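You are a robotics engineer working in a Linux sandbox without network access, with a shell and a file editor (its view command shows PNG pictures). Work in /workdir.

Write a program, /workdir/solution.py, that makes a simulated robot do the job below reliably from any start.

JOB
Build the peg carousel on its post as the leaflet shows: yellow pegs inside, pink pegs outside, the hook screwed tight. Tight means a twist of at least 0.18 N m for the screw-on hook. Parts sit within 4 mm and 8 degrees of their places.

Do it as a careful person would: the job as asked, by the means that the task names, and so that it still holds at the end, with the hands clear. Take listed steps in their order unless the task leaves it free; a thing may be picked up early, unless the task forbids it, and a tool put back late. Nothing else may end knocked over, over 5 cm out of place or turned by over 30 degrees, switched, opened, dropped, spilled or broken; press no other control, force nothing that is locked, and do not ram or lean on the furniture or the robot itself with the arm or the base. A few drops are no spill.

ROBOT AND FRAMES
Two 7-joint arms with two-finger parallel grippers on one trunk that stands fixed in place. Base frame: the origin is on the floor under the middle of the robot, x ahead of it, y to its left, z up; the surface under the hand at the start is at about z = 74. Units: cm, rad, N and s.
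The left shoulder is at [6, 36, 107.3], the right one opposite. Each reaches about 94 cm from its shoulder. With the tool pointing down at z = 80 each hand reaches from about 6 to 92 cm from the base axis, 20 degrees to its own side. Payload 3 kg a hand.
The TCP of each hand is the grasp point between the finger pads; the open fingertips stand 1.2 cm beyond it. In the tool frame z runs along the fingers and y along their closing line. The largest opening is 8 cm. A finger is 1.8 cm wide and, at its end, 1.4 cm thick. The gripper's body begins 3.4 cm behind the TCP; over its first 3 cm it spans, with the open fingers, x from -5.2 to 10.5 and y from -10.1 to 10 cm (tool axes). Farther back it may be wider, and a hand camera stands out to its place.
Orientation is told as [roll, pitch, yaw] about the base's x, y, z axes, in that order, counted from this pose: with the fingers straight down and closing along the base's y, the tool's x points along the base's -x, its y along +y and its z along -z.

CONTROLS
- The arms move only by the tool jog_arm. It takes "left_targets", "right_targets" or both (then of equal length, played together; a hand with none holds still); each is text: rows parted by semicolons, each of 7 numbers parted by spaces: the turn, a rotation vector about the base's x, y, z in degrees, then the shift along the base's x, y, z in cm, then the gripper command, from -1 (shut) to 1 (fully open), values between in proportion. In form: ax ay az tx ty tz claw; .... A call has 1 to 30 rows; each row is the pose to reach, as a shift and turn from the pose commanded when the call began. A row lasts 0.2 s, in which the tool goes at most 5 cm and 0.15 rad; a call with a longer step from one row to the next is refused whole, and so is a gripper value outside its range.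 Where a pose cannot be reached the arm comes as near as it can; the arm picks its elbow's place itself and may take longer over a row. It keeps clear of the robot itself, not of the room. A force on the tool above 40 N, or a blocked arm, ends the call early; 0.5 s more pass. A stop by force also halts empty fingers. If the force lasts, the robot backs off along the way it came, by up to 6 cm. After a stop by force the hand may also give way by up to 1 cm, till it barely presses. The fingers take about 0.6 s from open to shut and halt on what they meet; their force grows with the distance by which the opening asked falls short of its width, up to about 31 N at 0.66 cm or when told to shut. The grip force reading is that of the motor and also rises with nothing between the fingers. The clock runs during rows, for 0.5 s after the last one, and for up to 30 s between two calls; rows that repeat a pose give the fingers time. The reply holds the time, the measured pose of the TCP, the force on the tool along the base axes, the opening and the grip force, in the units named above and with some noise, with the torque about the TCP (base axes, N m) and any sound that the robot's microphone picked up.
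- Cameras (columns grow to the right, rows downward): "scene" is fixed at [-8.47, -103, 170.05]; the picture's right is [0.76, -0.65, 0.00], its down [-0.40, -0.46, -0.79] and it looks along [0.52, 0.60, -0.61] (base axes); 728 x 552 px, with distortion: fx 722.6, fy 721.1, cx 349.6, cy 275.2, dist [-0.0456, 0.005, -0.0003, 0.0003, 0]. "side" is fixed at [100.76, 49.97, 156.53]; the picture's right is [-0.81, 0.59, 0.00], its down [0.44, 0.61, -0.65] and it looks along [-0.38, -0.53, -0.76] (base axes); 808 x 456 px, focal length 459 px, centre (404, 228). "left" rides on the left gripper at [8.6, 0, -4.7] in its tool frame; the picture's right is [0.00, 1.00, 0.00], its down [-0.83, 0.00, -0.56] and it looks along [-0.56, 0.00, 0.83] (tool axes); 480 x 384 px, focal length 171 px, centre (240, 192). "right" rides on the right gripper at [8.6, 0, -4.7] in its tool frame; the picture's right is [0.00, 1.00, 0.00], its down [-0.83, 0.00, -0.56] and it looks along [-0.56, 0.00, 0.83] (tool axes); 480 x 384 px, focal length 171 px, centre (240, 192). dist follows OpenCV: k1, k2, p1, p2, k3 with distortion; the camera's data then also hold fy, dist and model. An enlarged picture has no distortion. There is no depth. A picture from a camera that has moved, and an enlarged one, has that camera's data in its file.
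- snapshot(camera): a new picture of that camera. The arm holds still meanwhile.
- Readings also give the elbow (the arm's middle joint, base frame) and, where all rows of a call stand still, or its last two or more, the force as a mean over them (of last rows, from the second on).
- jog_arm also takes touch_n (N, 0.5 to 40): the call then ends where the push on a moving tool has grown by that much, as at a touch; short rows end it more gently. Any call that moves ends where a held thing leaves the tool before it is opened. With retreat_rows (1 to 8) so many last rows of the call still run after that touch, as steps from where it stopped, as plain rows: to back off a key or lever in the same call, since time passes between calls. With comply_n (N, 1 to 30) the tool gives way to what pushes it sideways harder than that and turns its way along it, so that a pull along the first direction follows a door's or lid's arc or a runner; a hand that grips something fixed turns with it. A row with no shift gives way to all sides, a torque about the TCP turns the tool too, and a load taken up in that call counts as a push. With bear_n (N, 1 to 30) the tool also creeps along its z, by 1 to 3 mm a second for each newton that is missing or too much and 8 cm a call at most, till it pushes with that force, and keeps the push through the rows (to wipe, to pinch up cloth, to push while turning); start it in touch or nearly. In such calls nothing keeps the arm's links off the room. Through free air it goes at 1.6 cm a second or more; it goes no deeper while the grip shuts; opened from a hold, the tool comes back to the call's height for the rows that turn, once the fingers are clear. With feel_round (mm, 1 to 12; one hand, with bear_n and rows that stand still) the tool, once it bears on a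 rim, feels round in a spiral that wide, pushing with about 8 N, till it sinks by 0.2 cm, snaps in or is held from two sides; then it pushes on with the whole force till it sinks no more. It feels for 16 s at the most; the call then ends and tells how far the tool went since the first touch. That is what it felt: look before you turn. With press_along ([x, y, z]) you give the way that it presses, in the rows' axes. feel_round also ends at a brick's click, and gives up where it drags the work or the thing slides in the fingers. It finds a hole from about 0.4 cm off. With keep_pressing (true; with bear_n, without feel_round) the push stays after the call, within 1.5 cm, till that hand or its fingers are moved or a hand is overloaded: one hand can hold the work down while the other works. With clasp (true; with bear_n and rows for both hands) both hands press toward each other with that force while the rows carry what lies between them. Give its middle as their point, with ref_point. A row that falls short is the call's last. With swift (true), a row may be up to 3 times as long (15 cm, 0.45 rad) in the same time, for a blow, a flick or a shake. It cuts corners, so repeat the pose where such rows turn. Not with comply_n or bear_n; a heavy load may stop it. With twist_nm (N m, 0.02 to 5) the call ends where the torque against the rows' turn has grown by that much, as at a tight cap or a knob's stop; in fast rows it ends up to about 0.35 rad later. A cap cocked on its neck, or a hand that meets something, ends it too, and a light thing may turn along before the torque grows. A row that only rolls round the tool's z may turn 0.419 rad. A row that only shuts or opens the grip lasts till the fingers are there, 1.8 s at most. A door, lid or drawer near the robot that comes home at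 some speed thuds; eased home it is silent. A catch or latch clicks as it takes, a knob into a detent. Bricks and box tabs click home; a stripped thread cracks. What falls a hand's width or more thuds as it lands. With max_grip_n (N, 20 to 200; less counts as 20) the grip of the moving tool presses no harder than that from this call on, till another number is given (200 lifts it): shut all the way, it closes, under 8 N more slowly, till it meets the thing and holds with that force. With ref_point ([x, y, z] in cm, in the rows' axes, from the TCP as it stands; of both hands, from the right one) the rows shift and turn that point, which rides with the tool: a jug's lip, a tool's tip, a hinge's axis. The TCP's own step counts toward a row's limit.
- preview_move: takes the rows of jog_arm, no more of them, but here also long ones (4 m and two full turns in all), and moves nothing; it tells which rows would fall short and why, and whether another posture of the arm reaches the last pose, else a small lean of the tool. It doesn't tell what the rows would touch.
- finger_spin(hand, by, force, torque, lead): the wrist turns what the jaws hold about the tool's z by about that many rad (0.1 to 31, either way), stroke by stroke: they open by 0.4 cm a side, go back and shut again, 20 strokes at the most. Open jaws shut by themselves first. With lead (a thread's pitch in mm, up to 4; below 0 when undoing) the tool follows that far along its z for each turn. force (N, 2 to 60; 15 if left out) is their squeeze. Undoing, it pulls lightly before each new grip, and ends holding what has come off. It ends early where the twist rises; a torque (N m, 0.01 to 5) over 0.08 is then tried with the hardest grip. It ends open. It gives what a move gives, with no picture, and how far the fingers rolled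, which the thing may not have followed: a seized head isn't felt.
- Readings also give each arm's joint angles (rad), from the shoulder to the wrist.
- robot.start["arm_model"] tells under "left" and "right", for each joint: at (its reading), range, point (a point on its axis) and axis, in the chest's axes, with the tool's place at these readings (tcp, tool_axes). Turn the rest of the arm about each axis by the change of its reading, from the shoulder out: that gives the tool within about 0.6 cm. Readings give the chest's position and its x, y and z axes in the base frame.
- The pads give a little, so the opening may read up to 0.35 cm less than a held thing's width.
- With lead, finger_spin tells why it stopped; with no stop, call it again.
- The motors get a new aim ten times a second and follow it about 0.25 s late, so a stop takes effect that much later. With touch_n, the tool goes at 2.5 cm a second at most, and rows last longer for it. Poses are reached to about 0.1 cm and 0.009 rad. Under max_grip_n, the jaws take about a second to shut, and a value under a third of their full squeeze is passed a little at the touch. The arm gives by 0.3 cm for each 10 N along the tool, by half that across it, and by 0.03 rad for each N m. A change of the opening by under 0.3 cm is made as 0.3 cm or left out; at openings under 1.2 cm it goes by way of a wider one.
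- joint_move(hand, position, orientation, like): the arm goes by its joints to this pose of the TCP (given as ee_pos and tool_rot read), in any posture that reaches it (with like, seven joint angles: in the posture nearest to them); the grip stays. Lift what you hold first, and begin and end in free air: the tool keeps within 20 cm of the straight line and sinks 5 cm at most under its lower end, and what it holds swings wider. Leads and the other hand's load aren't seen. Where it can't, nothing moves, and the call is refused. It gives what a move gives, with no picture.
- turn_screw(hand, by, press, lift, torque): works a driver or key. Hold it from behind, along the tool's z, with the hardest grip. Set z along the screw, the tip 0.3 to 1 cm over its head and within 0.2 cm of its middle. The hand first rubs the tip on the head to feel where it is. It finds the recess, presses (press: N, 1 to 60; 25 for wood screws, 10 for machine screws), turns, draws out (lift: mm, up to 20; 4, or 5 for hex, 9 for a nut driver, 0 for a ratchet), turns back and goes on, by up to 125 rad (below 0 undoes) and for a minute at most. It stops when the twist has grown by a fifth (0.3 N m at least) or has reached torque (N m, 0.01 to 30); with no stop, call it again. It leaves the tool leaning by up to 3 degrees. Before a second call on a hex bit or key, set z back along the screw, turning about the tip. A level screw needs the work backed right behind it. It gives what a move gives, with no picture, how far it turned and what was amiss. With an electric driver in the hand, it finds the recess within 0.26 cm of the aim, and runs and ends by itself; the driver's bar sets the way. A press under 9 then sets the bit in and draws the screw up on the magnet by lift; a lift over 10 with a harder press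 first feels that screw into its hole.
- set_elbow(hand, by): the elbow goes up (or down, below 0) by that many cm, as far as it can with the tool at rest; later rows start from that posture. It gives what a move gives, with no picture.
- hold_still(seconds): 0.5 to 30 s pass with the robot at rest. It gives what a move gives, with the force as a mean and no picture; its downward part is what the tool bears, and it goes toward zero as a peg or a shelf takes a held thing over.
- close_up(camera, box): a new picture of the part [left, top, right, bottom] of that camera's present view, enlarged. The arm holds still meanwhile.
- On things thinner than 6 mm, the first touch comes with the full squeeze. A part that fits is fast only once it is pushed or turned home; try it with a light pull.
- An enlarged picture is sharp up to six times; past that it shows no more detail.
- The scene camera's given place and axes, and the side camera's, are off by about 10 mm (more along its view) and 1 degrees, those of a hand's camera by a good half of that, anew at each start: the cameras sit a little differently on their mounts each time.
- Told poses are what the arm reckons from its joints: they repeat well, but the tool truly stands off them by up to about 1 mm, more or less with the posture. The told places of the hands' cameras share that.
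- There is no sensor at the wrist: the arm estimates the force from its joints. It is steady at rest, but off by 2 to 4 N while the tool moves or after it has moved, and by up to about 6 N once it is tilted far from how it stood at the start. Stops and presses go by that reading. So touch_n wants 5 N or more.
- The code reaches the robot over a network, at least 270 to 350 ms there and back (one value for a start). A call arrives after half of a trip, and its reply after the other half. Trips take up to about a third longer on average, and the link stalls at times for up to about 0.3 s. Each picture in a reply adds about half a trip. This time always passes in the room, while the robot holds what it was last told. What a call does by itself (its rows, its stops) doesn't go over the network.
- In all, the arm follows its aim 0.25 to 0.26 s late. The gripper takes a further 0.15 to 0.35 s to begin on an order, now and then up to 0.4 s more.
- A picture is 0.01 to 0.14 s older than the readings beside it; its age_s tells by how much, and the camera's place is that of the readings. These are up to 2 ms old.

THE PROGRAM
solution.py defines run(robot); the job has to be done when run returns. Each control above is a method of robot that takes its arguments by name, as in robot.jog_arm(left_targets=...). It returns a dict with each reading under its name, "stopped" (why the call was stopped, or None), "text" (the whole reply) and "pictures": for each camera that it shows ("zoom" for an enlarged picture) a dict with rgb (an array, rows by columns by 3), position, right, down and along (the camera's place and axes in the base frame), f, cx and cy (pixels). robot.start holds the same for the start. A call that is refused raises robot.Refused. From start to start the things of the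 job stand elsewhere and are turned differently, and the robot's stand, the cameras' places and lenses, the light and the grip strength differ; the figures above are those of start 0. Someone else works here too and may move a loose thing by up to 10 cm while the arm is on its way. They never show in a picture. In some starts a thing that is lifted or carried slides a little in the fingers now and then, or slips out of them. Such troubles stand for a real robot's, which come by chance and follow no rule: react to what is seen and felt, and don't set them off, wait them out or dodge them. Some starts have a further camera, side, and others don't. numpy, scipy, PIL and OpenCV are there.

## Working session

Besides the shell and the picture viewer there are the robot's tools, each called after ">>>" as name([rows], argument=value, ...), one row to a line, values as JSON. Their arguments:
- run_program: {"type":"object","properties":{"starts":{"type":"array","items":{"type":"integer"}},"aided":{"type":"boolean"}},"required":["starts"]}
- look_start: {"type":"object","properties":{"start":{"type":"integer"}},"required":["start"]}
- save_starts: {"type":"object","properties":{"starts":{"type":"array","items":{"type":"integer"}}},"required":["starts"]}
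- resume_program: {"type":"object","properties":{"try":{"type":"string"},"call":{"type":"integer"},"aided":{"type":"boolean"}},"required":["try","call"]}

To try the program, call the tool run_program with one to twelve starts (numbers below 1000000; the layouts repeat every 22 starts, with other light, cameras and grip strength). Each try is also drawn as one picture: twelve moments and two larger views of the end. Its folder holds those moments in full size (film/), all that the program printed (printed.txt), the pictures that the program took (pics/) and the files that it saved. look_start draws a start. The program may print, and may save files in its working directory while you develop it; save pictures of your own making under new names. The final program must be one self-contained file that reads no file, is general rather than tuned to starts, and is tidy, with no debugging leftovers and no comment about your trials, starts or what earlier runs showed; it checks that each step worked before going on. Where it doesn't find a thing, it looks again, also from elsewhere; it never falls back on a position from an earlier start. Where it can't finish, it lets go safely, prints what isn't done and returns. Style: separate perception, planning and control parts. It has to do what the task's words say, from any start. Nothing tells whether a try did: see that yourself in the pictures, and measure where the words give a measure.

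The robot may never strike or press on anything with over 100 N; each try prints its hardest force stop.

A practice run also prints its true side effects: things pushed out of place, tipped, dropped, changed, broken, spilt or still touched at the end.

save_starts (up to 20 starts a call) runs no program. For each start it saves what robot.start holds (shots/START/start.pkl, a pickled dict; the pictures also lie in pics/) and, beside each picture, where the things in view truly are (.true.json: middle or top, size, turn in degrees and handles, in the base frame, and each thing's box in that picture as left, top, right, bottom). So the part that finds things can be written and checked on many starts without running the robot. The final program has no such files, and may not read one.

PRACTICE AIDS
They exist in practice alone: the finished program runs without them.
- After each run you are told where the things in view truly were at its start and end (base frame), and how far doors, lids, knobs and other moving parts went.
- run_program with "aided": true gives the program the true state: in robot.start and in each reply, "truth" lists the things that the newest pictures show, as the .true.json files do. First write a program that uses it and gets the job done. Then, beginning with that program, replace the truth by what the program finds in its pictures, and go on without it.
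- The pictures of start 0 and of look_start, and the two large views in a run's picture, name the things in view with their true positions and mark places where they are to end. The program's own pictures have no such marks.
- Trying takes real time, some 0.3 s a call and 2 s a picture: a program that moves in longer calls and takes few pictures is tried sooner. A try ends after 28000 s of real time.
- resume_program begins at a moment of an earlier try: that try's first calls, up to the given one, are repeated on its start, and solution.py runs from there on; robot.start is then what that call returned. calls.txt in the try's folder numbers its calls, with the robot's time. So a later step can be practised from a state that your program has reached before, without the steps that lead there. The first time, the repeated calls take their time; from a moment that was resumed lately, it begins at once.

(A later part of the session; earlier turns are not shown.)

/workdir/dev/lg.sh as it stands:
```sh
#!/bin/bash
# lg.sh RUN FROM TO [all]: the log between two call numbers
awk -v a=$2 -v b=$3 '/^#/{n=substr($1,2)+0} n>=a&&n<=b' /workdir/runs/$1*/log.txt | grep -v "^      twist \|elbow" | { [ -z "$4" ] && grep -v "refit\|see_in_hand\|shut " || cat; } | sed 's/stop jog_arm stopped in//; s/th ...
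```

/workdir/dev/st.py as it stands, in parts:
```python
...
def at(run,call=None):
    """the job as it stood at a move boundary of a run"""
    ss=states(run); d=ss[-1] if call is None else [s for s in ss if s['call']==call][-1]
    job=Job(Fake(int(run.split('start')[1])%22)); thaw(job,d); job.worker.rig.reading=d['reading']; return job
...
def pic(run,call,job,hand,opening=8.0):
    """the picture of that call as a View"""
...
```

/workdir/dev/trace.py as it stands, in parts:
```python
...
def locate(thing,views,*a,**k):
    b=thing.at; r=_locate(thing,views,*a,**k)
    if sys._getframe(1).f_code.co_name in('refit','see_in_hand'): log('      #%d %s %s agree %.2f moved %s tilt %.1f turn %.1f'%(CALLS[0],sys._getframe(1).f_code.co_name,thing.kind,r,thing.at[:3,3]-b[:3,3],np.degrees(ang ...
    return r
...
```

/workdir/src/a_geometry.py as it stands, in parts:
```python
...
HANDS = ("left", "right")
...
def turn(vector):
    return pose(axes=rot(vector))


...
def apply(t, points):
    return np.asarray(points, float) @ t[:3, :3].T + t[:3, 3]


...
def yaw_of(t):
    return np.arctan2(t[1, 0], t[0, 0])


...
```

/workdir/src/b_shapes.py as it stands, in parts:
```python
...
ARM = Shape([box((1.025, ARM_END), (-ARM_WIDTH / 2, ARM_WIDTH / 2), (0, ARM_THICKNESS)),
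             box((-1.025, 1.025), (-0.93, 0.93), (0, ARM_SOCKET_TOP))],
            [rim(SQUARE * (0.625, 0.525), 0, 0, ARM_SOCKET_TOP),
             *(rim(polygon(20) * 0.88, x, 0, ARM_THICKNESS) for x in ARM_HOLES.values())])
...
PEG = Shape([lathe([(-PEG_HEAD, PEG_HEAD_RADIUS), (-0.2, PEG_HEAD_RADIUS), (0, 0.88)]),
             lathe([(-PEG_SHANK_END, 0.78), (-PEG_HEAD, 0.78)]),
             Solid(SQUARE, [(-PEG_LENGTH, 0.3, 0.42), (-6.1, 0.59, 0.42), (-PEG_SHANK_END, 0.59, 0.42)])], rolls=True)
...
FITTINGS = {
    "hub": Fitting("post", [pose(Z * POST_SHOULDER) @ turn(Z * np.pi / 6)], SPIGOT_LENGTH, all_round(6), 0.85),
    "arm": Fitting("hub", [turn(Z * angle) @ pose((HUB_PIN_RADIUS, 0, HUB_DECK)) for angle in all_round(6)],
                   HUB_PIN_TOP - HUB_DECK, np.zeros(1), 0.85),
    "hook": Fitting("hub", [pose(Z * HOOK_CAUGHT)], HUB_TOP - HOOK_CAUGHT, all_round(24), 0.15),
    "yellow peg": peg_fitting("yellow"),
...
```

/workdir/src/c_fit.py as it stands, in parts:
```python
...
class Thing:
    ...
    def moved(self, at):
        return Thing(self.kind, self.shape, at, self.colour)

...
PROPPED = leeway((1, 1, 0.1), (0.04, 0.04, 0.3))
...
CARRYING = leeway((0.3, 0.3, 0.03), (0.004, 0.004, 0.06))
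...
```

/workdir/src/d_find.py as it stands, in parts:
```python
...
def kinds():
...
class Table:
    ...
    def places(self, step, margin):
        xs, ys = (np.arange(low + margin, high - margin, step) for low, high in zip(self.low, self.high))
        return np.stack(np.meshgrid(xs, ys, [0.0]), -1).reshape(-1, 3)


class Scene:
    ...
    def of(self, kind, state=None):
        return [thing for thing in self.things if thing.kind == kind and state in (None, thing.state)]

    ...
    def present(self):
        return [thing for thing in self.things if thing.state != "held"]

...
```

```bash
cd /workdir; cat > /tmp/a.py <<'E'
exec(open('/workdir/dev/st.py').read())
log=lambda *a:None
job=at('034_start35',887); S=job.scene
arm=[a for a in S.of('arm') if abs(np.degrees(yaw_of(a.at))-91)<3][0]
for c,o in((863,2.0),(869,3.6),(876,8),(884,4)):
  for h in HANDS:
    v=pic('034_start35',c,job,h,o); t=arm.moved(arm.at)
    peg=Thing('yellow peg',PEG,arm.at@FITTINGS['yellow peg'].places[0],'yellow')
    a=locate(t,[v],0.9,0.1,CARRYING,[x for x in S.present() if x is not arm]+[peg]); print(c,h,'%.2f'%a,t.middle,np.degrees(yaw_of(t.at)).round(1),apply(t.at,(5.3,0,0)))
for st_,cs in((498,(508,511)),(527,(526,530)),(545,(545,548))):
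  job=at('034_start37',st_); S=job.scene; arm=S.of('arm','loose')[0]
  for c in cs:
    v=pic('034_start37',c,job,'right',4.5); out=[]
    for rest in kinds()['arm'].usual+kinds()['arm'].rare:
        a0=turn(Z*(yaw_of(arm.at)-yaw_of(rest)))@rest; a0[:2,3]+=(arm.middle-apply(a0,ARM.middle))[:2]
        t=arm.moved(a0); out.append(locate(t,[v],1.0,0.25,PROPPED))
    print(c,np.round(out,2))
E
python3 /tmp/a.py; dev/lg.sh 034_start37 356 508 all | grep -v "shut\|see_in" | cut -c1-120 | head -60
```

```text
863 left 0.75 [62.15  8.32 86.76] 91.8 [62.16  7.89 85.36]
863 right 0.97 [62.73  9.21 86.75] 91.6 [62.74  8.77 85.35]
869 left 0.79 [62.7   8.14 86.75] 87.3 [62.68  7.7  85.35]
869 right 0.96 [63.25  9.2  86.76] 87.0 [63.22  8.77 85.35]
876 left 0.97 [63.23  9.2  86.75] 87.0 [63.21  8.77 85.35]
876 right 0.29 [61.92  8.42 86.75] 86.7 [61.89  7.99 85.35]
884 left 0.96 [63.32  9.19 86.76] 86.9 [63.3   8.75 85.36]
884 right 0.24 [63.61  8.8  86.75] 95.7 [63.65  8.37 85.35]
#358 t692 search
#361 t698 pick right arm site(4, 0, 0.6) [ 39.48 -67.13 75.35] tilt0 open4.5 cost0.40
 #364 refit arm agree 0.97 moved [ 0.09 0. -0.19] tilt 0.9 turn 0.9
#369 t713 mount on hub [ 42.93 -22.4 86.74] tilt1 cost0.21
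 #373 refit hub agree 0.90 moved [ 0.08 -0.08 0.04] tilt 0.5 turn 0.6
 #375 refit hub agree 0.92 moved [-0.05 0.05 0.01] tilt 0.6 turn 0.6
 #382 refit arm agree 0.91 moved [-0.02 -0.02 0.08] tilt 2.3 turn 2.3
#382 t733 pick right arm site(5.5, 0, 0.6) [ 53.58 -76.35 75.35] tilt0 open4.5 cost0.14
 #385 refit arm agree 1.00 moved [ 0.12 -0.06 -0.17] tilt 1.1 turn 1.2
#390 t747 mount on hub [ 43.12 -38.97 86.78] tilt2 cost0.94
 #402 refit arm agree 1.00 moved [0.02 0.02 0.01] tilt 0.5 turn 1.2
#402 t764 pick left arm site(9.5, 0, 0.6) [46.23 23.78 75.52] tilt15 open4.5 cost0.79
 #407 refit arm agree 0.99 moved [ 0.04 -0.18 -0.13] tilt 0.5 turn 0.5
#412 t784 mount on hub [ 31.83 -23.48 87.33] tilt14 cost0.40
 !! the arm doesn't go on
#424 t805 mount on hub [ 32.05 -23.53 87.14] tilt1 cost0.49
 !! the arm doesn't go on
#434 t815 put_down left arm site(9.5, 0, 0.6) [ 28.01 -15.11 75.51] tilt13 open4.1 cost0.10
 #443 refit arm agree 1.00 moved [-0.03 0.02 -0.1 ] tilt 0.3 turn 0.4
#443 t833 pick left arm site(4, 0, 0.6) [ 27.93 -10.04 75.35] tilt0 open4.5 cost0.38
 #446 refit arm agree 0.99 moved [ 0.01 -0.01 -0.12] tilt 0.2 turn 0.2
#451 t844 mount on hub [ 36.7 -26.26 87. ] tilt2 cost0.17
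 #454 refit hub agree 0.95 moved [-0.09 -0.04 -0.03] tilt 0.5 turn 2.5
 #456 refit hub agree 0.95 moved [ 0.01 0.04 -0.01] tilt 0.3 turn 0.3
 #458 row 2 (left hand): touch ([36.6, -26.0, 88.0], [-2.0, 0.0, 3.0])
 #461 row 2 (left hand): it sank and bears again, or is held from two sides; ([36.4, -26.2, 87.8], [-0.0, -1.0, 2.0])
 #467 refit arm agree 0.81 moved [-0.09 -0.02 0.11] tilt 1.5 turn 1.5
 #467 refit arm agree 0.41 moved [-0.01 -0.34 0.6 ] tilt 1.8 turn 2.8
 #475 refit arm agree 0.90 moved [ 0.26 -0.16 -0.02] tilt 1.3 turn 1.3
 #475 refit arm agree 0.91 moved [-0.1 -0.14 1.24] tilt 4.1 turn 4.9
#475 t894 press_home Thing(kind='arm', shape=<<run_path>.Shap [ 40.02 -28.11 85.4 ]
 #486 refit arm agree 0.75 moved [-0.1 0.01 -1.1 ] tilt 4.8 turn 5.1
#486 t918 pick right arm site(5.5, 0, 0.6) [ 61.39 -56.84 75.52] tilt15 open4.5 cost0.25
 #493 refit arm agree 0.75 moved [-0.01 0.11 -0.06] tilt 1.8 turn 1.8
#498 t943 put_down right arm site(5.5, 0, 0.6) [ 49.88 -61.04 75.6 ] tilt23 open4.1 cost0.02
 #503 row 1 (right hand): touch ([49.9, -61.1, 76.2], [1.0, -2.0, 2.0])
 #508 refit arm agree 0.71 moved [-0.2 -0.87 -0.04] tilt 1.4 turn 6.2
#508 t960 pick right arm site(5.5, 0, 0.6) [ 49.77 -61.39 76.58] tilt15 open4.5 cost0.26
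 #511 refit arm agree 0.85 moved [-0. 0.02 0.12] tilt 4.3 turn 4.3Traceback (most recent call last):
  File "/tmp/a.py", line 11, in <module>
    job=at('034_start37',st_); S=job.scene; arm=S.of('arm','loose')[0]
                                                ~~~~~~~~~~~~~~~~~~~^^^
IndexError: list index out of range
```

```bash
cd /workdir; cat > /tmp/a.py <<'E'
exec(open('/workdir/dev/st.py').read())
log=lambda *a:None
for st_,cs in((486,(493,)),(508,(508,511)),(527,(526,530)),(545,(545,548)),(382,(385,))):
  job=at('034_start37',st_); S=job.scene; arm=min(S.of('arm','loose'),key=lambda a:np.linalg.norm(a.middle-((55,-60,75) if st_!=382 else (53.6,-76,75))))
  for c in cs:
    v=pic('034_start37',c,job,'right',4.5); out=[]; t0=time.time()
    for rest in kinds()['arm'].usual+kinds()['arm'].rare:
        a0=turn(Z*(yaw_of(arm.at)-yaw_of(rest)))@rest; a0[:2,3]+=(arm.middle-apply(a0,ARM.middle))[:2]
        t=arm.moved(a0); out.append(locate(t,[v],1.0,0.25,PROPPED))
    print(c,np.round(out,2),time.time()-t0)
E
python3 /tmp/a.py; cat src/g_plan.py | sed -n 1,330p
```

```text
493 [0.74 0.48 0.33 1.  ] 0.4622011184692383
508 [0.78 0.31 0.44 0.98] 0.4213080406188965
511 [0.79 0.32 0.33 1.  ] 0.4624462127685547
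526 [0.75 0.31 0.31 0.93] 0.450986385345459
530 [0.73 0.47 0.33 1.  ] 0.46053361892700195
545 [0.75 0.44 0.37 0.96] 0.4160120487213135
548 [0.75 0.46 0.34 0.95] 0.441741943359375
385 [1.   0.36 0.33 0.7 ] 0.42551517486572266


# ======================================================================================================================
# Planning, part 3: how each part gets from where it lies to its place
# ======================================================================================================================

@dataclass(eq=False)
class Site:
    """A place to grip a part. The jaws close along a given line of the part, or else along any line across its z.
    The fingertips go no more than `sink` below it. Where it `aligns`, jaws that come askew turn the part straight."""
    point: tuple
    width: float
    cost: float
    closing: np.ndarray = None
    sink: float = 0.6
    aligns: bool = False


HOOK_TOP = HOOK_RING_MIDDLE + HOOK_RING_RADIUS
SITES = {
    PEG: [Site((0, 0, -2.75), 1.56, 0.0), Site((0, 0, -3.1), 1.56, 0.15, aligns=True), Site((0, 0, -0.6), 2.2, 0.1),
          Site((0, 0, -4.3), 1.1, 0.35, aligns=True), Site((0, 0, -PEG_LENGTH / 2), PEG_LENGTH, 0.8, Z)],
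    ARM: [*(Site((x, 0, 0.6), ARM_WIDTH, cost, Y, aligns=x < 9)
            for x, cost in ((4, 0.0), (5.5, 0.1), (7.5, 0.3), (9.5, 0.5), (11.4, 0.8))),
          *(Site((x, 0, 0.6), ARM_THICKNESS, 0.2, Z, 1.2) for x in (3.2, 8, 11.4)),
          Site((0, 0, 1.9), 1.86, 0.5, Y, 1.2), Site((0, 0, 2.1), 2.05, 0.7, X)],
    HUB: [Site((0, 0, 6.6), 1.6, 0.0, sink=0.55), Site((0, 0, 1.1), 3.7, 0.2, sink=1.5)],
    HOOK: [Site((0, 0, 1.9), 3.0, 0.0, sink=1.5), Site((0, 0, HOOK_TOP - 0.25), 2 * HOOK_WIRE, 0.2, Y, 1.5),
           Site((0, 0, 0.25), 5.8, 0.5, sink=1.5), Site((0, 0, 3.5), 2 * HOOK_WIRE, 0.5, Y, 1.5)],
}
GRADES, AWKWARD = (-1, 0.3, 0.7, 1.3, 9), 2.3
FINISHED_CAROUSEL = Shape([lathe([(7.0, 16.5), (14.5, 16.5)], 16)], spacing=0.8)
HOVER, LET_GO, STAND_OFF, LIFT = 1.5, 1.4, 6.0, Z * 7
STROKE, SCREW_OPENING, TIGHT = np.pi, 6.5, 0.31


@dataclass
class Grip:
    """A tool pose at a part, which takes up `span` between the open jaws, and lies at `rest` once they are shut."""
    site: Site
    tool: np.ndarray
    rest: np.ndarray
    span: float
    cost: float


@dataclass
class Hold:
    """A part in a hand; `grip` is the tool's pose in the part's frame."""
    hand: str
    part: Thing
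    site: Site
    grip: np.ndarray
    unsure: bool = False

    @property
    def load(self):
        """Points on the part, in the tool's frame."""
        return apply(inverse(self.grip), self.part.shape.rough_skin)

    @property
    def endways(self):
        """Whether the part's z runs along the fingers."""
        return self.grip[2, 2] < -0.95


@dataclass
class Pick:
    """A tool pose at a part on the table, with the jaws' opening and the shift by which the hand comes and goes."""
    hold: Hold
    tool: np.ndarray
    opening: float
    way: np.ndarray
    cost: float

    @property
    def hover(self):
        return shifted(self.tool, self.way)


@dataclass
class Push:
    """A shove for a part: from a tool pose by `stroke`; the hand comes and goes along `way`."""
    hand: str
    part: Thing
    tool: np.ndarray
    stroke: np.ndarray
    way: np.ndarray
    cost: float


@dataclass
class Seat:
    """A free place on a carrier, in its frame, and the tool's pose once the part is in it."""
    carrier: Thing
    place: np.ndarray
    tool: np.ndarray
    cost: float


def closing_lines(site, at, headings):
    """The lines along which the jaws may close on a site of a part at that pose, each with a cost."""
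    axis = at[:3, 2]
    if site.closing is not None:
        line = at[:3, :3] @ site.closing
        return [(unit(line * (1, 1, abs(line[2]) > 0.25)), 0.0)] if abs(line[2]) < 0.6 else []
    if abs(axis[2]) > 0.95:
        return [(at[:3, :3] @ heading(angle), 0.0) for angle in headings]
    return [(rot(axis * roll) @ unit(np.cross(axis, Z)), 2 * abs(roll)) for roll in (0, -0.17, 0.17)]


def grips_on(shape, at, floor, headings=all_round(12, 0.5), sites=None):
    """Ways to grip a part at that pose with the fingertips over a floor, the plainest first."""
    grips = []
    for site in sites or SITES[shape]:
        point = apply(at, site.point)
        lowest_tip = max(floor + 0.15, point[2] - site.sink)
        for (line, cost), side in itertools.product(closing_lines(site, at, headings), (1, -1)):
            y = side * line
            for pitch in np.radians(range(-60, 61, 15)):
                z = rot(y * pitch) @ unit(y * y[2] - Z)
                tool = pose(point, np.column_stack([np.cross(y, z), y, z]))
                rise = max(0, lowest_tip + fingertip_depth(tool[None], site.width + 1.2)[0] - point[2])
                if FINGER_REACH * np.cos(pitch) + 0.8 * abs(np.sin(pitch)) - rise > 0.25:
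                    grips.append(Grip(site, shifted(tool, Z * rise), at, site.width,
                                      site.cost + cost + 0.3 * abs(pitch) + 0.8 * pitch ** 2))
    if grips:
        tools, widths = np.array([grip.tool for grip in grips]), [grip.span for grip in grips]
        grips = itertools.compress(grips, finger_clearance(tools, widths, apply(at, shape.skin)) > -0.25)
    return sorted(grips, key=lambda grip: grip.cost)


def skewed_grips(part):
    """Grips on a part that lies flat, with the jaws askew to it."""
    grips, skin = [], part.skin()
    flat = skin[:, 2].max() < TABLE + (2.5 if part.shape is PEG else ARM_SOCKET_TOP + 0.3)
    for site, skew in itertools.product(SITES[part.shape], (-0.75, -0.5, -0.25, 0.25, 0.5, 0.75)):
        if flat and site.aligns:
            rest = twisted(part.at, np.r_[0, 0, 0, Z * skew], apply(part.at, site.point))
            for grip in grips_on(part.shape, rest, TABLE, sites=[site]):
                x, y, z = np.abs(apply(inverse(grip.tool), skin)).T
                grip.span, grip.cost = 2 * y[(x < 1.2) & (z < 3.4)].max(), grip.cost + GRADES[3] + abs(skew)
                grips += [grip] * int(grip.span < MAX_OPENING - 0.8 and abs(grip.tool[2, 1]) < 0.1)
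    return grips


def along(tools, ways, shares):
    """Each tool pose at these shares of its way, as one list."""
    out = np.repeat(tools, len(shares), axis=0)
    out[:, :3, 3] += (np.broadcast_to(ways, (len(tools), 3))[:, None] * np.reshape(shares, (-1, 1))).reshape(-1, 3)
    return out


def least(values, count):
    """The least of each run of values, where they make up `count` equal runs."""
    return values.reshape(count, -1).min(1)


def finger_skin(opening):
    one = FINGER.skin + Y * opening / 2
    return np.vstack([one, one * (1, -1, 1)])


def beside(hold, others):
    """Those of the (cost, hold) options in which a second hand can come to the part and the first hand leave it."""
    if not others or hold.site.width + LET_GO > MAX_OPENING:
        return []
    tools = np.array([inverse(hold.grip) @ other.grip for _, other in others])
    widths = np.array([other.site.width for _, other in others])
    giver = np.vstack([GRIPPER_BODY.rough_skin, finger_skin(hold.site.width), finger_skin(hold.site.width + LET_GO)])
    body, tips = np.full((2, len(tools)), np.inf)
    for share, coming in itertools.product((0, 0.15, 0.3, 0.6, 1), (False, True)):
        good = np.flatnonzero((body > 0.9) & (tips > 0.25))
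        if len(good):
            passing = along(tools[good], STAND_OFF * (-tools[good, :3, 2] if coming else Z), [share])
            body[good] = np.minimum(body[good], body_clearance(passing, giver))
            tips[good] = np.minimum(tips[good], finger_clearance(passing, widths[good] + LET_GO * coming, giver))
    tightness = 0.4 * np.maximum(2.5 - body, 0) + np.maximum(0.6 - tips, 0) + 0.05 * (1 - np.abs(tools[:, 1, 1]))
    good = np.flatnonzero((body > 0.9) & (tips > 0.25))
    return sorted(((others[k][0] + tightness[k], others[k][1]) for k in good), key=lambda option: option[0])


def all_spins(options, count):
    """The (cost, hold) options, those on a round site at so many turns about it."""
    return [(cost, Hold(hold.hand, hold.part, hold.site, turn(Z * spin) @ hold.grip))
            for cost, hold in options for spin in (all_round(count) if hold.site.closing is None else [0])]


class Pusher:
    """What a hand shoves with: its shut fingers, or the blade of a peg that it holds by the head."""

    def __init__(self, hand, hold=None):
        self.hand, self.hold = hand, hold
        self.opening, self.radius = (hold.site.width, 0.6) if hold else (0.0, 1.45)
        self.points = apply(inverse(hold.grip), PEG.skin[::12]) if hold else finger_skin(0)[::4]
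        self.tip = apply(inverse(hold.grip), Z * (0.6 - PEG_LENGTH)) if hold else Z * 0.7

    def turns(self, yaw):
        """Tool poses with the tip just over the table at the origin, each with a cost."""
        leans = [np.zeros(3), *(lean * heading(yaw + way) for lean in (0.1, 0.22, 0.4, 0.6, 0.8, 1.0) for way in all_round(8))]
        tools = np.array([turn(lean) @ downward((0, 0, 0), yaw + spin) @ pose(-self.tip) for lean in leans for spin in all_round(8)])
        tools[:, 2, 3] += TABLE + 0.25 - lowest(tools, self.points)
        return tools, 0.6 * np.linalg.norm(leans, axis=1).repeat(8)


class Planner:
    """Plans among some things as they stand now. The hand that isn't working is taken to be parked."""

    def __init__(self, rig, scene, mishaps, things=None):
        self.rig, self.scene, self.chains, self.mishaps = rig, scene, rig.chains, mishaps
        self.things = scene.present() if things is None else things
        self.wall = scene.table.high[0] + 1 if scene.table else 200.0
        self.memory = {}

    def among(self, things):
        return Planner(self.rig, self.scene, self.mishaps, things)

    def remembered(self, key, work):
        if key not in self.memory:
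            self.memory[key] = work()
        return self.memory[key]

    def room(self, hand, *without):
        def work():
            chain, other = self.chains[OTHER[hand]], Thing("gripper", gripper_shape(MAX_OPENING), PARKED[OTHER[hand]])
            things = [thing for thing in self.things if thing not in without]
            return Room([other, *things], self.wall, chain.skin(chain.best_postures(other.at)[0]))

        return self.remembered((hand, *(thing for thing in without if thing in self.things)), work)

    def route(self, hand, target, opening, hold):
        """From where the hand is now, past the other arm as that stands now. A load stays over the table if it can."""
        rig, other = self.rig, OTHER[hand]
        things, load = [*self.things, rig.gripper(other)], None
        if hold and hold.hand == hand:
            load = hold.load
        elif hold:
            things.append(hold.part.moved(rig.tool(other) @ inverse(hold.grip)))
        room = Room(things, self.wall, self.chains[other].skin(rig.joints(other)))
        routes = Router(self.chains[hand], room, opening, load).routes(rig.tool(hand), rig.joints(hand), target)
        first = next(routes, None)
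        if first is None or load is None:
            return first
        return next((route for route in itertools.chain([first], routes) if self.keeps_over_table(route.path)), first)

    def keeps_over_table(self, path):
        margins = self.scene.table.margin(path[:, :3, 3])
        return margins.min() > min(margins[0], margins[-1], 8) - 2

    def within_reach(self, hand, tools):
        """Whether the arm is long enough to put its wrist behind each tool pose."""
        return np.linalg.norm(tools[:, :3, 3] - 20.7 * tools[:, :3, 2] - self.chains[hand].points[0], axis=1) < 81

    def strain(self, hand, tools, ways, room):
        """How awkward it is for the arm to be at each tool pose and a way off it; infinite where it can't be."""
        chain = self.chains[hand]
        costs = np.full(len(tools), np.inf)
        ways = np.broadcast_to(ways, (len(tools), 3))
        index = np.flatnonzero(self.within_reach(hand, tools))
        if len(index):
            postures, cost = chain.best_postures(tools[index])
            lifted, reached = chain.solve(along(tools[index], ways[index], [1]), postures)
            free = np.minimum(room.for_arm(chain, postures), room.for_arm(chain, lifted)) > 0.7
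            costs[index] = np.where(reached & free, np.maximum(cost, chain.strain(lifted)[0]), np.inf)
        for failed in (tool for which, tool in self.mishaps if which == hand):
            off = failed[:3, 3] - tools[:, :3, 3]
            off -= ways * np.clip((off * ways).sum(1) / (ways ** 2).sum(1), 0, 1)[:, None]
            far, alike = np.linalg.norm(off, axis=1), np.abs(tools - failed)[:, :3, :3].max((1, 2)) < 0.2
            costs += 0.35 * (far < 4) + 1.0 * (far < 1.5) * alike
        return costs

    # Looking

    def lookout(self, hands, places, weights, earlier, hold):
        """A hand, and a pose from which it sees much of these places, turned unlike the earlier poses.
        A hand that holds a part does the looking itself, from low over the table."""
        tools, gains = lookouts(self.scene.table, self.things, places, weights)
        for tool in earlier:
            gains = gains * np.minimum(0.1 + (1 - tools[:, :3, 1] @ tool[:3, 1]), 1)
        if hold:
            hands, safe = [hold.hand], (self.scene.table.margin(tools[:, :3, 3]) > 10) & (tools[:, 2, 3] < TABLE + 22)
            gains = gains * (0.05 + safe)
        options = []
        for hand in hands:
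            reach = np.linalg.norm(tools[:, :2, 3] - self.chains[hand].points[0, :2], axis=1)
            index = np.argsort(-gains * (reach < 78) * (reach > 25))[:150]
            index = index[self.room(hand).for_travel(tools[index], MAX_OPENING, hold and hold.load) > 2.5]
            merits = gains[index] / (1 + self.strain(hand, tools[index], Z, self.room(hand)))
            options += [(merit, hand, tools[k]) for merit, k in zip(merits, index) if merit > 0]
        return max(options, key=lambda option: option[0])[1:] if options else None

    # Picking

    def lifts_freely(self, part, at, way):
        """Whether the part can leave a pose along a way without catching on what it doesn't stand in already."""
        lifted = part.moved(at)
        for other in near(part, self.things, 2 + np.linalg.norm(way)):
            points = other.skin()
            points = points[np.linalg.norm(points - lifted.middle - way / 2, axis=1)
                            < part.shape.radius + np.linalg.norm(way) / 2]
            if len(points) and not self.scene.stands_in(part, other):
                gaps = [lifted.distance(points - share * way).min() for share in np.linspace(0, 1, 12)]
                if gaps[0] > -0.35 and min(gaps) < min(gaps[0], 0) - 0.25:
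                    return False
        return True

    def access(self, hand, part, grips, ways):
        """For each grip, the best opening for coming in along its way, and a cost for how tight that is."""
        room, count = self.room(hand, part), len(grips)
        tools, spans = np.array([grip.tool for grip in grips]), np.array([grip.span for grip in grips])
        passing = along(tools, ways, (0, 0.12, 0.3, 0.55, 1))
        body = least(np.minimum(room.for_body(passing), body_clearance(passing, part.skin()) + 0.4), count)
        plays = np.minimum(np.array([[0.9], [0.55], [0.3]]), (MAX_OPENING - spans) / 2)
        above = along(tools, ways, (0.1, 0.2, 0.3, 0.42, 0.55))
        fingers = np.array([least(np.minimum(finger_clearance(passing, openings, room.fine),
                                             finger_clearance(above, openings, part.skin()) + 0.1), count)
                            for openings in np.repeat(spans + 2 * plays, 5, axis=1)]).clip(None, plays)
        best = fingers.argmax(0), np.arange(count)
        shut = finger_clearance(tools, [grip.site.width for grip in grips], room.fine)
        free = (body > 0.45) & (fingers[best] > 0.15) & (shut > -0.05)
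        tightness = 0.4 * np.maximum(1.5 - body, 0) + 1.2 * np.maximum(0.55 - fingers[best], 0)
        return spans + 2 * plays[best], np.where(free, tightness, np.inf)

    def can_leave(self, part, grip, way):
        """Whether the part is free to turn straight in the jaws, and then to go along the way."""
        def work():
            swept = np.vstack([apply(blend(part.at, grip.rest, share), part.shape.core) for share in (0.5, 1)])
            others = [other for other in near(part, self.things, 6) if grip.rest is not part.at]
            turns = all(other.distance(swept).min() > 0.15 for other in others)
            return turns and self.lifts_freely(part, grip.rest, way)
```

```bash
cd /workdir; sed -n 330,745p src/g_plan.py
```

```text
            return turns and self.lifts_freely(part, grip.rest, way)

        return self.remembered((part, *grip.rest.round(2).ravel(), *way.round()), work)

    def picks(self, part, grips, hands=HANDS):
        """Those of the grips that a hand can take the part by, the best first."""
        options = [(grip.cost, grip, LIFT) for grip in grips]
        options += [(grip.cost + 0.2, grip, -grip.tool[:3, 2] * (12 if grip.tool[2, 2] > -0.9 else 7)) for grip in grips
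                    if grip.tool[2, 2] > (-0.98 if part.shape is HOOK else -0.9)]
        picks = []
        for hand in hands if options else ():
            costs, chosen, ways = (np.array(column) for column in zip(*options))
            tools, room = np.array([grip.tool for grip in chosen]), self.room(hand, part)
            index = np.flatnonzero(room.for_body(tools) > 0.45)
            costs[index] += self.strain(hand, tools[index], ways[index], room)
            index = [k for k in index if costs[k] < 5 and self.can_leave(part, chosen[k], ways[k])]
            for k, opening, tightness in zip(index, *self.access(hand, part, chosen[index], ways[index])) if index else ():
                hold = Hold(hand, part, chosen[k].site, inverse(chosen[k].rest) @ tools[k])
                picks += [Pick(hold, tools[k], opening, ways[k], costs[k] + tightness)] * int(np.isfinite(tightness))
        return sorted(picks, key=lambda pick: pick.cost)

    def grips(self, part, skewed):
        return self.remembered((part, "grips", skewed), lambda: grips_on(part.shape, part.at, TABLE)
                               + (skewed_grips(part) if skewed else []))

    def graded_picks(self, part, grade):
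        """The picks by grips from the plainest (grade 0) to the most awkward (3)."""
        low, high = GRADES[grade:grade + 2]
        return self.remembered((part, "picks", grade), lambda: self.picks(
            part, [grip for grip in self.grips(part, grade == 3) if low < grip.cost <= high]))

    def repick(self, pick):
        """The like pick once the part has been seen anew."""
        part = pick.hold.part
        skewed = gap(pick.tool @ inverse(pick.hold.grip), part.at)[1] > 0.15
        grips = [grip for grip in self.grips(part, skewed)
                 if grip.site is pick.hold.site and gap(grip.tool, pick.tool)[1] < 0.35]
        picks = self.picks(part, grips, [pick.hold.hand])
        return min(picks, key=lambda like: like.cost + 2 * gap(like.tool, pick.tool)[1], default=None)

    def best_pick(self, parts, onward=lambda hold: 0, grades=range(4)):
        """A good pick of one of the parts, counting in the cost of going on with it."""
        best, least_cost = None, np.inf
        for grade, part in itertools.product(grades, parts):
            if least_cost < 0.9 + 0.6 * grade:
                break
            for pick in self.graded_picks(part, grade)[:12]:
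                cost = pick.cost + onward(pick.hold) if pick.cost < least_cost else np.inf
                if cost < least_cost:
                    best, least_cost = pick, cost
        return best

    # Mounting

    def seats(self, hold):
        """For each free place that the hand can put the part in as it holds it, the best way; the easiest first."""
        def work():
            options = [(carrier, place @ turn(Z * spin), k) for k, (carrier, place) in enumerate(self.scene.free_places(hold.part.kind))
                       for spin in fitting.spins]
            tools = np.array([carrier.at @ place @ hold.grip for carrier, place, _ in options])
            passing = along(tools, Z * (fitting.entry + HOVER), (0, 0.3, 1))
            body = least(room.for_body(passing), len(tools))
            fingers = finger_clearance(tools, hold.site.width + LET_GO, room.fine)
            costs = np.where((body > 0.7) & (fingers > 0.05), 0.3 * np.maximum(2.2 - body, 0) + lean + blind, np.inf)
            free = np.isfinite(costs)
            costs[free] += self.strain(hold.hand, tools[free], Z * (fitting.entry + HOVER + 6), room)
            best = {}
            for k in np.argsort(costs)[:(costs < 4).sum()]:
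                carrier, place, number = options[k]
                if number not in best and (hold.part.shape is not HOOK or self.can_screw(hold.hand, tools[k])):
                    best[number] = Seat(carrier, place, tools[k], costs[k])
            return list(best.values())

        fitting, room = FITTINGS[hold.part.kind], self.room(hold.hand, hold.part)
        lean = angle_between(hold.grip[:3, 2], -Z)
        blind = 0.6 * (hold.part.shape is ARM and hold.grip[0, 0] > 0.5)
        if lean > fitting.lean or not self.scene.free_places(hold.part.kind):
            return []
        return self.remembered((hold.hand, hold.part.kind, *hold.grip.round(1).ravel()), work)

    def press(self, part, goal):
        """A hand, and the pose in which its shut fingers are on top of the part once that is home."""
        top = apply(goal, Z * (part.shape.corners[:, 2].max() + FINGER_REACH))
        tools = np.array([downward(top, yaw_of(goal) + yaw, pitch) for yaw in all_round(4) for pitch in (0, -0.2, 0.2)])
        options = []
        for hand in HANDS:
            room = self.room(hand, part)
            free = tools[(room.for_body(tools) > 0.7) & (finger_clearance(tools, 0, room.fine) > -0.2)]
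            costs = self.strain(hand, free, LIFT, room) + 20 * (1 + free[:, 2, 2])
            options += [(cost, hand, tool) for cost, tool in zip(costs, free) if np.isfinite(cost)]
        return min(options, key=lambda option: option[0])[1:] if options else None

    def can_screw(self, hand, tool):
        """Whether the wrist has a whole stroke clockwise left, and a little more."""
        chain = self.chains[hand]
        stroke = [pose(tool[:3, 3], rot(-Z * angle) @ tool[:3, :3]) for angle in np.linspace(0, STROKE + 0.3, 12)]
        postures = chain.follow(chain.best_postures(tool)[0][0], stroke)
        return postures is not None and abs(np.ptp(postures[:, 6]) - STROKE - 0.3) < 0.4

    def screwing_grips(self, hook, hands=HANDS):
        """Hands and tool poses on the top of the mounted hook's ring, the easiest first."""
        top = self.scene.the("hub").at[:3, 3] * (1, 1, 0) + Z * (hook.at[2, 3] + HOOK_TOP - 0.4)
        tools = np.array([downward(top, yaw_of(hook.at) + angle) for angle in (0, np.pi)])
        options = [(cost, hand, tool) for hand in hands
                   for tool, cost in zip(tools, self.strain(hand, tools, Z * 6, self.room(hand, hook))) if np.isfinite(cost)]
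        return [option[1:] for option in sorted(options, key=lambda option: option[0])]

    # Handing over

    def mounting_holds(self, hand, part):
        """Holds in which the hand could mount the part, with their costs."""
        def work():
            grips = grips_on(part.shape, np.eye(4), -PEG_HEAD if part.shape is PEG else -0.2, [np.pi / 2])
            holds = [(grip.cost, Hold(hand, part, grip.site, grip.tool)) for grip in grips]
            return [(cost + self.seats(hold)[0].cost, hold) for cost, hold in holds if self.seats(hold)]

        return self.remembered((hand, part.kind), work)

    def takeovers(self, hold):
        """Holds in which the other hand can take the part out of this one and mount it, with their costs."""
        return self.remembered((hold.hand, hold.part.kind, "takeovers", *hold.grip.round(1).ravel()),
                               lambda: beside(hold, all_spins(self.mounting_holds(OTHER[hold.hand], hold.part), 24)))

    def side_takeovers(self, hold):
        """Holds in which the other hand can take the part out of this one as if it lay on the table."""
        rest = kinds()[hold.part.kind].usual[0]
        holds = [(grip.cost, Hold(OTHER[hold.hand], hold.part, grip.site, inverse(rest) @ grip.tool))
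                 for grip in grips_on(hold.part.shape, rest, TABLE - 2) if grip.cost < 1]
        return beside(hold, all_spins(holds, 12))

    def relays(self, hold):
        """Such holds from which this hand can take the part back and mount it."""
        def work():
            options = self.side_takeovers(hold)[:40] if self.mounting_holds(hold.hand, hold.part) else []
            good = ((cost + self.takeovers(other)[0][0], other) for cost, other in options if self.takeovers(other))
            return sorted(itertools.islice(good, 4), key=lambda option: option[0])

        return self.remembered((hold.hand, hold.part.kind, "relays", *hold.grip.round(1).ravel()), work)

    def meeting(self, hold, other):
        """A pose of the part, low over the table and away from its edges, at which both hands can be on it; and a cost."""
        sides = hold.grip[:3, 2] - other.grip[:3, 2]
        both = hold.grip[:3, 2] + other.grip[:3, 2] + 0.01 * hold.grip[:3, 0]
        middle = pose((hold.grip[:3, 3] + other.grip[:3, 3]) / 2, frame(sides, both))
        toward = -np.pi / 2 if hold.hand == "left" else np.pi / 2
        turns = np.array([pose(axes=frame(heading(toward + swing), -Z) @ rot(Z * tilt)) @ inverse(middle)
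                          for swing in (0, -0.45, 0.45, -0.9, 0.9) for tilt in all_round(16)])
        turns = turns[np.maximum((turns @ hold.grip)[:, 2, 2], (turns @ other.grip)[:, 2, 2]) < 0.1 - 0.4 * np.linalg.norm(both)]
        places = self.scene.table.places(5, 6)
        places = places[np.abs(places[:, 1]) < 42]
        places = (places + Z * (TABLE + np.array([9, 13, 18, 24, 30]))[:, None, None]).reshape(-1, 3)
        reach = np.max([np.linalg.norm(places - chain.points[0], axis=1) for chain in self.chains.values()], axis=0)
        off_post = np.linalg.norm((places - self.scene.the("post").middle)[:, :2], axis=1)
        risks = 0.03 * (places[:, 2] - TABLE) + 0.08 * np.maximum(18 - self.scene.table.margin(places), 0) + 0.4 * (off_post < 19)
        risks += 0.03 * np.maximum(reach - 75, 0)
        best = (np.inf, None)
        for batch in np.array_split(np.argsort(risks)[:(reach < 98).sum()], 16):
            if len(batch) and len(turns) and risks[batch[0]] + 0.5 < best[0]:
                ats = along(np.tile(turns, (len(batch), 1, 1)), np.repeat(places[batch], len(turns), axis=0), [1])
                costs = self.meeting_costs(hold, other, ats) + np.repeat(risks[batch], len(turns))
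                best = min(best, (costs.min(), ats[costs.argmin()]), key=lambda option: option[0])
        return best

    def meeting_costs(self, hold, other, ats):
        room = Room(self.things, self.wall, np.empty((0, 3)))
        costs = np.where(room.for_load(ats, hold.part.shape.core) > 3, 0.0, np.inf)
        for each, share in itertools.product((hold, other), (0, 1)):
            free = np.flatnonzero(np.isfinite(costs))
            if len(free):
                tools = ats[free] @ each.grip @ pose(-Z * STAND_OFF * share)
                costs[free] += np.where(room.for_body(tools, False) > 2.5, 0, np.inf)
        for each in (hold, other):
            free = np.flatnonzero(np.isfinite(costs))
            tools = ats[free] @ each.grip
            costs[free] += self.strain(each.hand, tools, -STAND_OFF * tools[:, :3, 2], room)
        return costs

    def handover(self, hold, options):
        """For one of the (cost, hold) options: the other hand's hold, and the part's pose at the meeting."""
        for _, other in options[:4]:
            cost, at = self.meeting(hold, other)
            if cost < 6:
                return other, at
        return None

    def cost_to_mount(self, hold, handovers=1):
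        """Directly, or else with up to so many handovers."""
        if self.seats(hold):
            return self.seats(hold)[0].cost
        extra = 0.0 if hold.part.shape.rolls else 2.0
        options = (handovers > 0 and self.takeovers(hold)) or (handovers > 1 and self.relays(hold))
        return options[0][0] + extra if options else np.inf

    def pick_to_mount(self, parts):
        """A pick of one of the parts from which it can be mounted, with as few handovers as may be."""
        picks = (self.best_pick(parts, lambda hold: self.cost_to_mount(hold, handovers))
                 for handovers in range(parts[0].shape.rolls, 3))
        return next(filter(None, picks), None)

    # Moving things aside

    def when_finished(self, things):
        """A planner for these things with the whole carousel standing among them."""
        fixed = [thing for thing in things if thing.state != "mounted"]
        return self.among([*fixed, Thing("carousel", FINISHED_CAROUSEL, self.scene.the("post").at)])

    def easy_picks(self, part):
        return (pick for grade in (0, 1) for pick in self.graded_picks(part, grade) if pick.way[2] == LIFT[2] and pick.cost < 1.6)

    def off_post(self, part):
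        return np.linalg.norm((part.skin() - self.scene.the("post").middle)[:, :2], axis=1).min()

    def would_be_trapped(self):
        """The loose parts that the finished carousel would keep the hands from."""
        parts = self.scene.loose_parts()
        later = self.when_finished([thing for thing in self.things if thing not in parts])
        return [part for part in sorted(parts, key=self.off_post) if part.shape is not HUB
                and (self.off_post(part) < 15 or self.off_post(part) < 27 and not any(later.easy_picks(part)))]

    def cost_to_lay(self, hold):
        """A small cost for the hand that the part is best not left with."""
        return 0.5 * (hold.hand != ("left" if hold.part.shape.rolls else "right"))

    def blocker(self, parts):
        """A pick of a loose part that keeps the hands from one of these."""
        for part in parts:
            gaps = {other: other.distance(part.skin()).min() for other in near(part, self.scene.loose_parts(), 10)}
            close = [other for other in sorted(gaps, key=gaps.get) if gaps[other] < (10 if other.middle[2] > TABLE + 2 else 3.5)]
            for count in range(1, len(close) + 1):
                freed = self.among([thing for thing in self.things if thing not in close[:count]]).best_pick([part])
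                if freed and freed.cost < AWKWARD:
                    pick = self.best_pick([other for other in close[count - 1::-1] if len(other.lay_at) < 4])
                    if pick:
                        return pick
                    break
        return None

    def effort(self, hand, places):
        """A cost for how far out or close in these places are for a hand."""
        far = np.linalg.norm((places - self.chains[hand].points[0])[..., :2], axis=-1)
        return np.maximum(far - 64, 0) ** 2 / 200 + np.maximum(34 - far, 0) ** 2 / 50

    def confinement(self, places, round_post=27):
        """A cost for how near these places are to tall things, to the post and to the table's edge."""
        tall = np.min([thing.distance(places) for thing in self.things if thing.middle[2] > TABLE + 2.2], axis=0)
        off_post = np.linalg.norm((places - self.scene.the("post").middle)[:, :2], axis=1)
        return (0.1 * np.maximum(10 - tall, 0) + 0.05 * np.maximum(round_post - off_post, 0)
                + 0.05 * np.maximum(12 - self.scene.table.margin(places), 0))

    def laying(self, hold):
        """A pose to let go of the part in, on the table at the origin, in which the hand stands most upright."""
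        kind = kinds()[hold.part.kind]
        if kind.shape is PEG:
            slants = [(twisted(kind.usual[0], np.r_[0, 0, 0, Y * tilt], Z * TABLE), cost)
                      for tilt, cost in ((0, 0), (0.25, 0.06), (-0.25, 0.06), (0.5, 0.17), (-0.5, 0.17))]
            options = [(shifted(at, Z * (TABLE - lowest(at[None], PEG.corners)[0])) @ turn(Z * spin), cost)
                       for at, cost in slants for spin in all_round(24)]
        else:
            options = [(rest, cost) for rests, cost in ((kind.usual, 0), (kind.rare, 0.4)) for rest in rests]
        return min(options, key=lambda option: (option[0] @ hold.grip)[2, 2] + option[1])[0]

    def takers(self, part):
        """For each hand, the share of the free places that a part of this kind can get to once that hand picks it up."""
        counts = {}
        for hand in HANDS:
            mounter = OTHER[hand] if part.shape.rolls else hand
            if self.scene.free_places(part.kind):
                counts[hand] = max((len(self.seats(hold)) for _, hold in self.mounting_holds(mounter, part)), default=0)
            else:
                counts[hand] = np.linalg.norm(self.chains[mounter].points[0] - self.scene.the("post").middle) ** -3
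        return {hand: count / max(*counts.values(), 1e-9) for hand, count in counts.items()}

    def spot(self, hold):
        """A pick in reverse: where to lay the part so that it is out of the way and easy to go on with."""
        hand, part, scene = hold.hand, hold.part, self.scene
        places = scene.open_places(2.5, 4) + Z * (TABLE + 1)
        places = places[self.effort(hand, places) < 1.7]
        later = np.min([self.effort(each, places) + 2 * (1 - share) for each, share in self.takers(part).items()], axis=0)
        costs = 0.5 * self.effort(hand, places) + np.minimum(later, 3) + self.confinement(places)
        costs += 0.008 * np.linalg.norm(places - self.rig.tool(hand)[:3, 3], axis=1)
        costs += sum(np.linalg.norm(places - before, axis=1) < 7 for before in part.lay_at)
        turns = np.array([turn(Z * yaw) for yaw in all_round(12)]) @ self.laying(hold)
        outlines = places[:, None, None] * (1, 1, 0) + np.array([apply(at, part.shape.core[:10]) for at in turns])
        free = self.room(hand).tree.query(outlines, distance_upper_bound=5)[0].min(2)
        off_post = np.linalg.norm((outlines - scene.the("post").middle)[..., :2], axis=3).min(2)
        costs = costs[:, None] + 0.3 * np.maximum(4 - free, 0)
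        costs[(free < 1.6) | (off_post < 17.5) | (scene.table.margin(outlines).min(2) < 2.5)] = np.inf
        fallback = None
        for _ in range(16 if turns[0, 2, :3] @ hold.grip[:3, 2] < -0.4 else 0):
            best = costs.min(1).argmin()
            ats = [shifted(at, places[best] * (1, 1, 0)) for at in turns]
            for lay in self.lays(hold, ats, costs[best] - costs.min())[:3] if np.isfinite(costs.min()) else ():
                fallback = fallback or lay
                if self.can_go_on(part.moved(lay.tool @ inverse(hold.grip))):
                    return lay
            costs[np.linalg.norm(places - places[best], axis=1) < 5] += 0.7
        return fallback

    def lays(self, hold, ats, costs):
        """The ways to lay the part down at these poses, the best first."""
        tools, room = np.array(ats) @ hold.grip, self.room(hold.hand)
        opening = min(hold.site.width + LET_GO, MAX_OPENING)
        tools[:, 2, 3] = np.maximum(tools[:, 2, 3] + 0.05, TABLE + 0.15 + fingertip_depth(tools, opening))
        body = least(room.for_body(along(tools, LIFT, (0, 0.3, 1))), len(tools))
        fingers = finger_clearance(tools, opening, room.fine)
        costs = costs + self.strain(hold.hand, tools, LIFT, room)
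        costs += 0.3 * np.maximum(2.5 - body, 0) + 0.5 * np.maximum(1.5 - fingers, 0)
        return [Pick(hold, tools[k], opening, LIFT, costs[k]) for k in np.argsort(costs)
                if costs[k] < 3.5 and min(body[k], fingers[k]) > 0.6]

    def can_go_on(self, part):
        """Whether a part that lies so can be mounted, or, before its turn, be picked up beside the finished carousel."""
        if self.scene.free_places(part.kind):
            return self.best_pick([part], self.cost_to_mount, (0, 1)) is not None
        later, takers = self.remembered("later", lambda: self.when_finished(self.things)), self.takers(part)
        return any(takers[pick.hold.hand] > 0.5 for pick in later.easy_picks(part))

    # Pushing

    def stuck_parts(self):
        """The loose parts that no hand could pick up well, even with the others out of the way."""
        def work():
            bare = self.among([thing for thing in self.things if thing not in parts])
            picks = {part: bare.best_pick([part]) for part in parts}
            return [part for part, pick in picks.items() if pick is None or pick.cost > AWKWARD]

        parts = self.scene.loose_parts()
        return self.remembered("stuck", work)

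    def exposure(self, place):
        """A cost for how hard a part is to get at there."""
        round_post = 27 if self.scene.of("hub", "mounted") else 0
        return 2 * self.confinement(place[None], round_post)[0] + min(self.effort(hand, place) for hand in HANDS)

    def strokes(self, part):
        """Shifts that would take the part farther into the open, past the fixed things, each with a cost."""
        core, loose = apply(part.at, part.shape.core), self.scene.loose_parts()
        fixed = [thing for thing in near(part, self.things, 20) if thing not in loose]
        touching = min([0.3, *(thing.distance(core).min() for thing in fixed)])
        for angle, length in itertools.product(yaw_of(self.scene.the("rack").at) + all_round(16), (4, 8, 13, 19)):
            stroke = length * heading(angle)
            swept = np.vstack([core + share * stroke for share in np.linspace(0, 1, length)])
            cost = self.exposure(part.middle + stroke)
            if (cost < self.exposure(part.middle) + 0.2 and self.scene.table.margin(part.middle + stroke) > 9
                    and all(thing.distance(swept).min() > touching - 0.2 for thing in fixed)):
                shoved = sum(other.distance(swept).min() < 0.5 for other in near(part, loose, length))
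                yield cost + 0.03 * length + 0.4 * shoved, stroke

    def shoves(self, part, radius):
        """Lines for a pusher of that radius, each as a cost, a start behind the part and a stroke; the best first."""
        low = part.skin()[part.skin()[:, 2] < TABLE + 2.4] - part.middle
        options = []
        for cost, stroke in self.remembered((part, "strokes"), lambda: list(self.strokes(part))):
            ahead, aside, lines = unit(stroke), np.cross(Z, unit(stroke)), []
            for offset in np.arange(-3, 3.1, 0.3):
                off_line = np.abs(low @ aside - offset)
                if (off_line < 0.3).any():
                    back = (low[off_line < radius + 0.35] @ ahead).min() - radius - 0.55
                    run_up = (low[off_line < 0.65 * radius] @ ahead).min() - 0.7 * radius - back
                    start = (part.middle + back * ahead + offset * aside) * (1, 1, 0)
                    if self.room("left").fine_tree.query(start + Z * (TABLE + 0.8))[0] > 0.6 * radius + 0.3:
                        lines.append((cost + 0.5 * abs(offset) + 0.15 * run_up, start, stroke + run_up * ahead))
            options += sorted(lines, key=lambda line: line[0])[:2]
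        return sorted(options, key=lambda option: option[0])

    def push(self, parts, pushers):
        """A way to shove one of the parts, which can't be gripped, out into the open."""
        for part in parts:
            best = None
            for cost, start, stroke in self.shoves(part, pushers[0].radius)[:40]:
                if best and best.cost < cost + 0.7:
                    break
                pushes = [push for pusher in pushers for push in self.pushes(pusher, part, start, stroke, cost)]
                best = min([*pushes, *[best] * bool(best)], key=lambda push: push.cost, default=None)
            if best:
                return best
        return None

    def pushes(self, pusher, part, start, stroke, cost):
        """The turns in which a hand can set the pusher down at a place and take it along a stroke."""
        hand = pusher.hand
        room, fixed = self.room(hand), self.room(hand, *self.scene.loose_parts())
        tools, costs = self.remembered(pusher, lambda: pusher.turns(yaw_of(self.scene.the("rack").at)))
        tools = along(tools, start, [1])
        ways = np.where(tools[:, 2, 2:3] < -0.7, LIFT, -12 * tools[:, :3, 2])
        index = np.flatnonzero(self.within_reach(hand, tools) & self.within_reach(hand, along(tools, stroke, [1])))
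        for ahead, up in ((0, 0), (1, 0), (0.5, 0), (0.25, 0), (0.75, 0), *itertools.product((0, 1), (0.15, 0.4, 1))):
            for free in (lambda at: (fixed if ahead else room).for_load(at, pusher.points, True) > 0.2,
                         lambda at: room.for_body(at) > 0.5,
                         lambda at: finger_clearance(at, pusher.opening, fixed.fine) > 0.2):
                if len(index):
                    index = index[free(along(tools[index], ahead * stroke + up * ways[index], [1]))]
        index = index[np.argsort(costs[index])[:60]]
        ends = [self.strain(hand, along(tools[index], stroke, [ahead]), ways[index], room) for ahead in (0, 1)]
        return [Push(hand, part, tools[k], stroke, ways[k], cost + costs[k] + strain)
                for k, strain in zip(index, np.maximum(*ends)) if strain < 3]

    def head_hold(self, hand, peg):
        grip = grips_on(PEG, np.eye(4), -PEG_HEAD, [np.pi / 2])[0]
        return Hold(hand, peg, grip.site, grip.tool)

    def head_takeovers(self, hold):
        """Holds in which the other hand can take a peg out of this one to shove with it."""
        return beside(hold, all_spins([(0.0, self.head_hold(OTHER[hold.hand], hold.part))], 24))

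    def borrowing(self, parts, pegs):
        """A pick of one of the pegs with which, perhaps after a handover, a hand can shove one of the parts."""
        def onward(hold):
            hand = hold.hand if hold.endways else OTHER[hold.hand]
            push = self.remembered(("shove", hand), lambda: self.push(parts, [Pusher(hand, self.head_hold(hand, hold.part))]))
            options = push and ([(-1.0, hold)] if hold.endways else self.head_takeovers(hold))
            return push.cost + options[0][0] + 1 if options else np.inf

        return self.best_pick([peg for peg in pegs if peg not in parts], onward, (0, 1))
```

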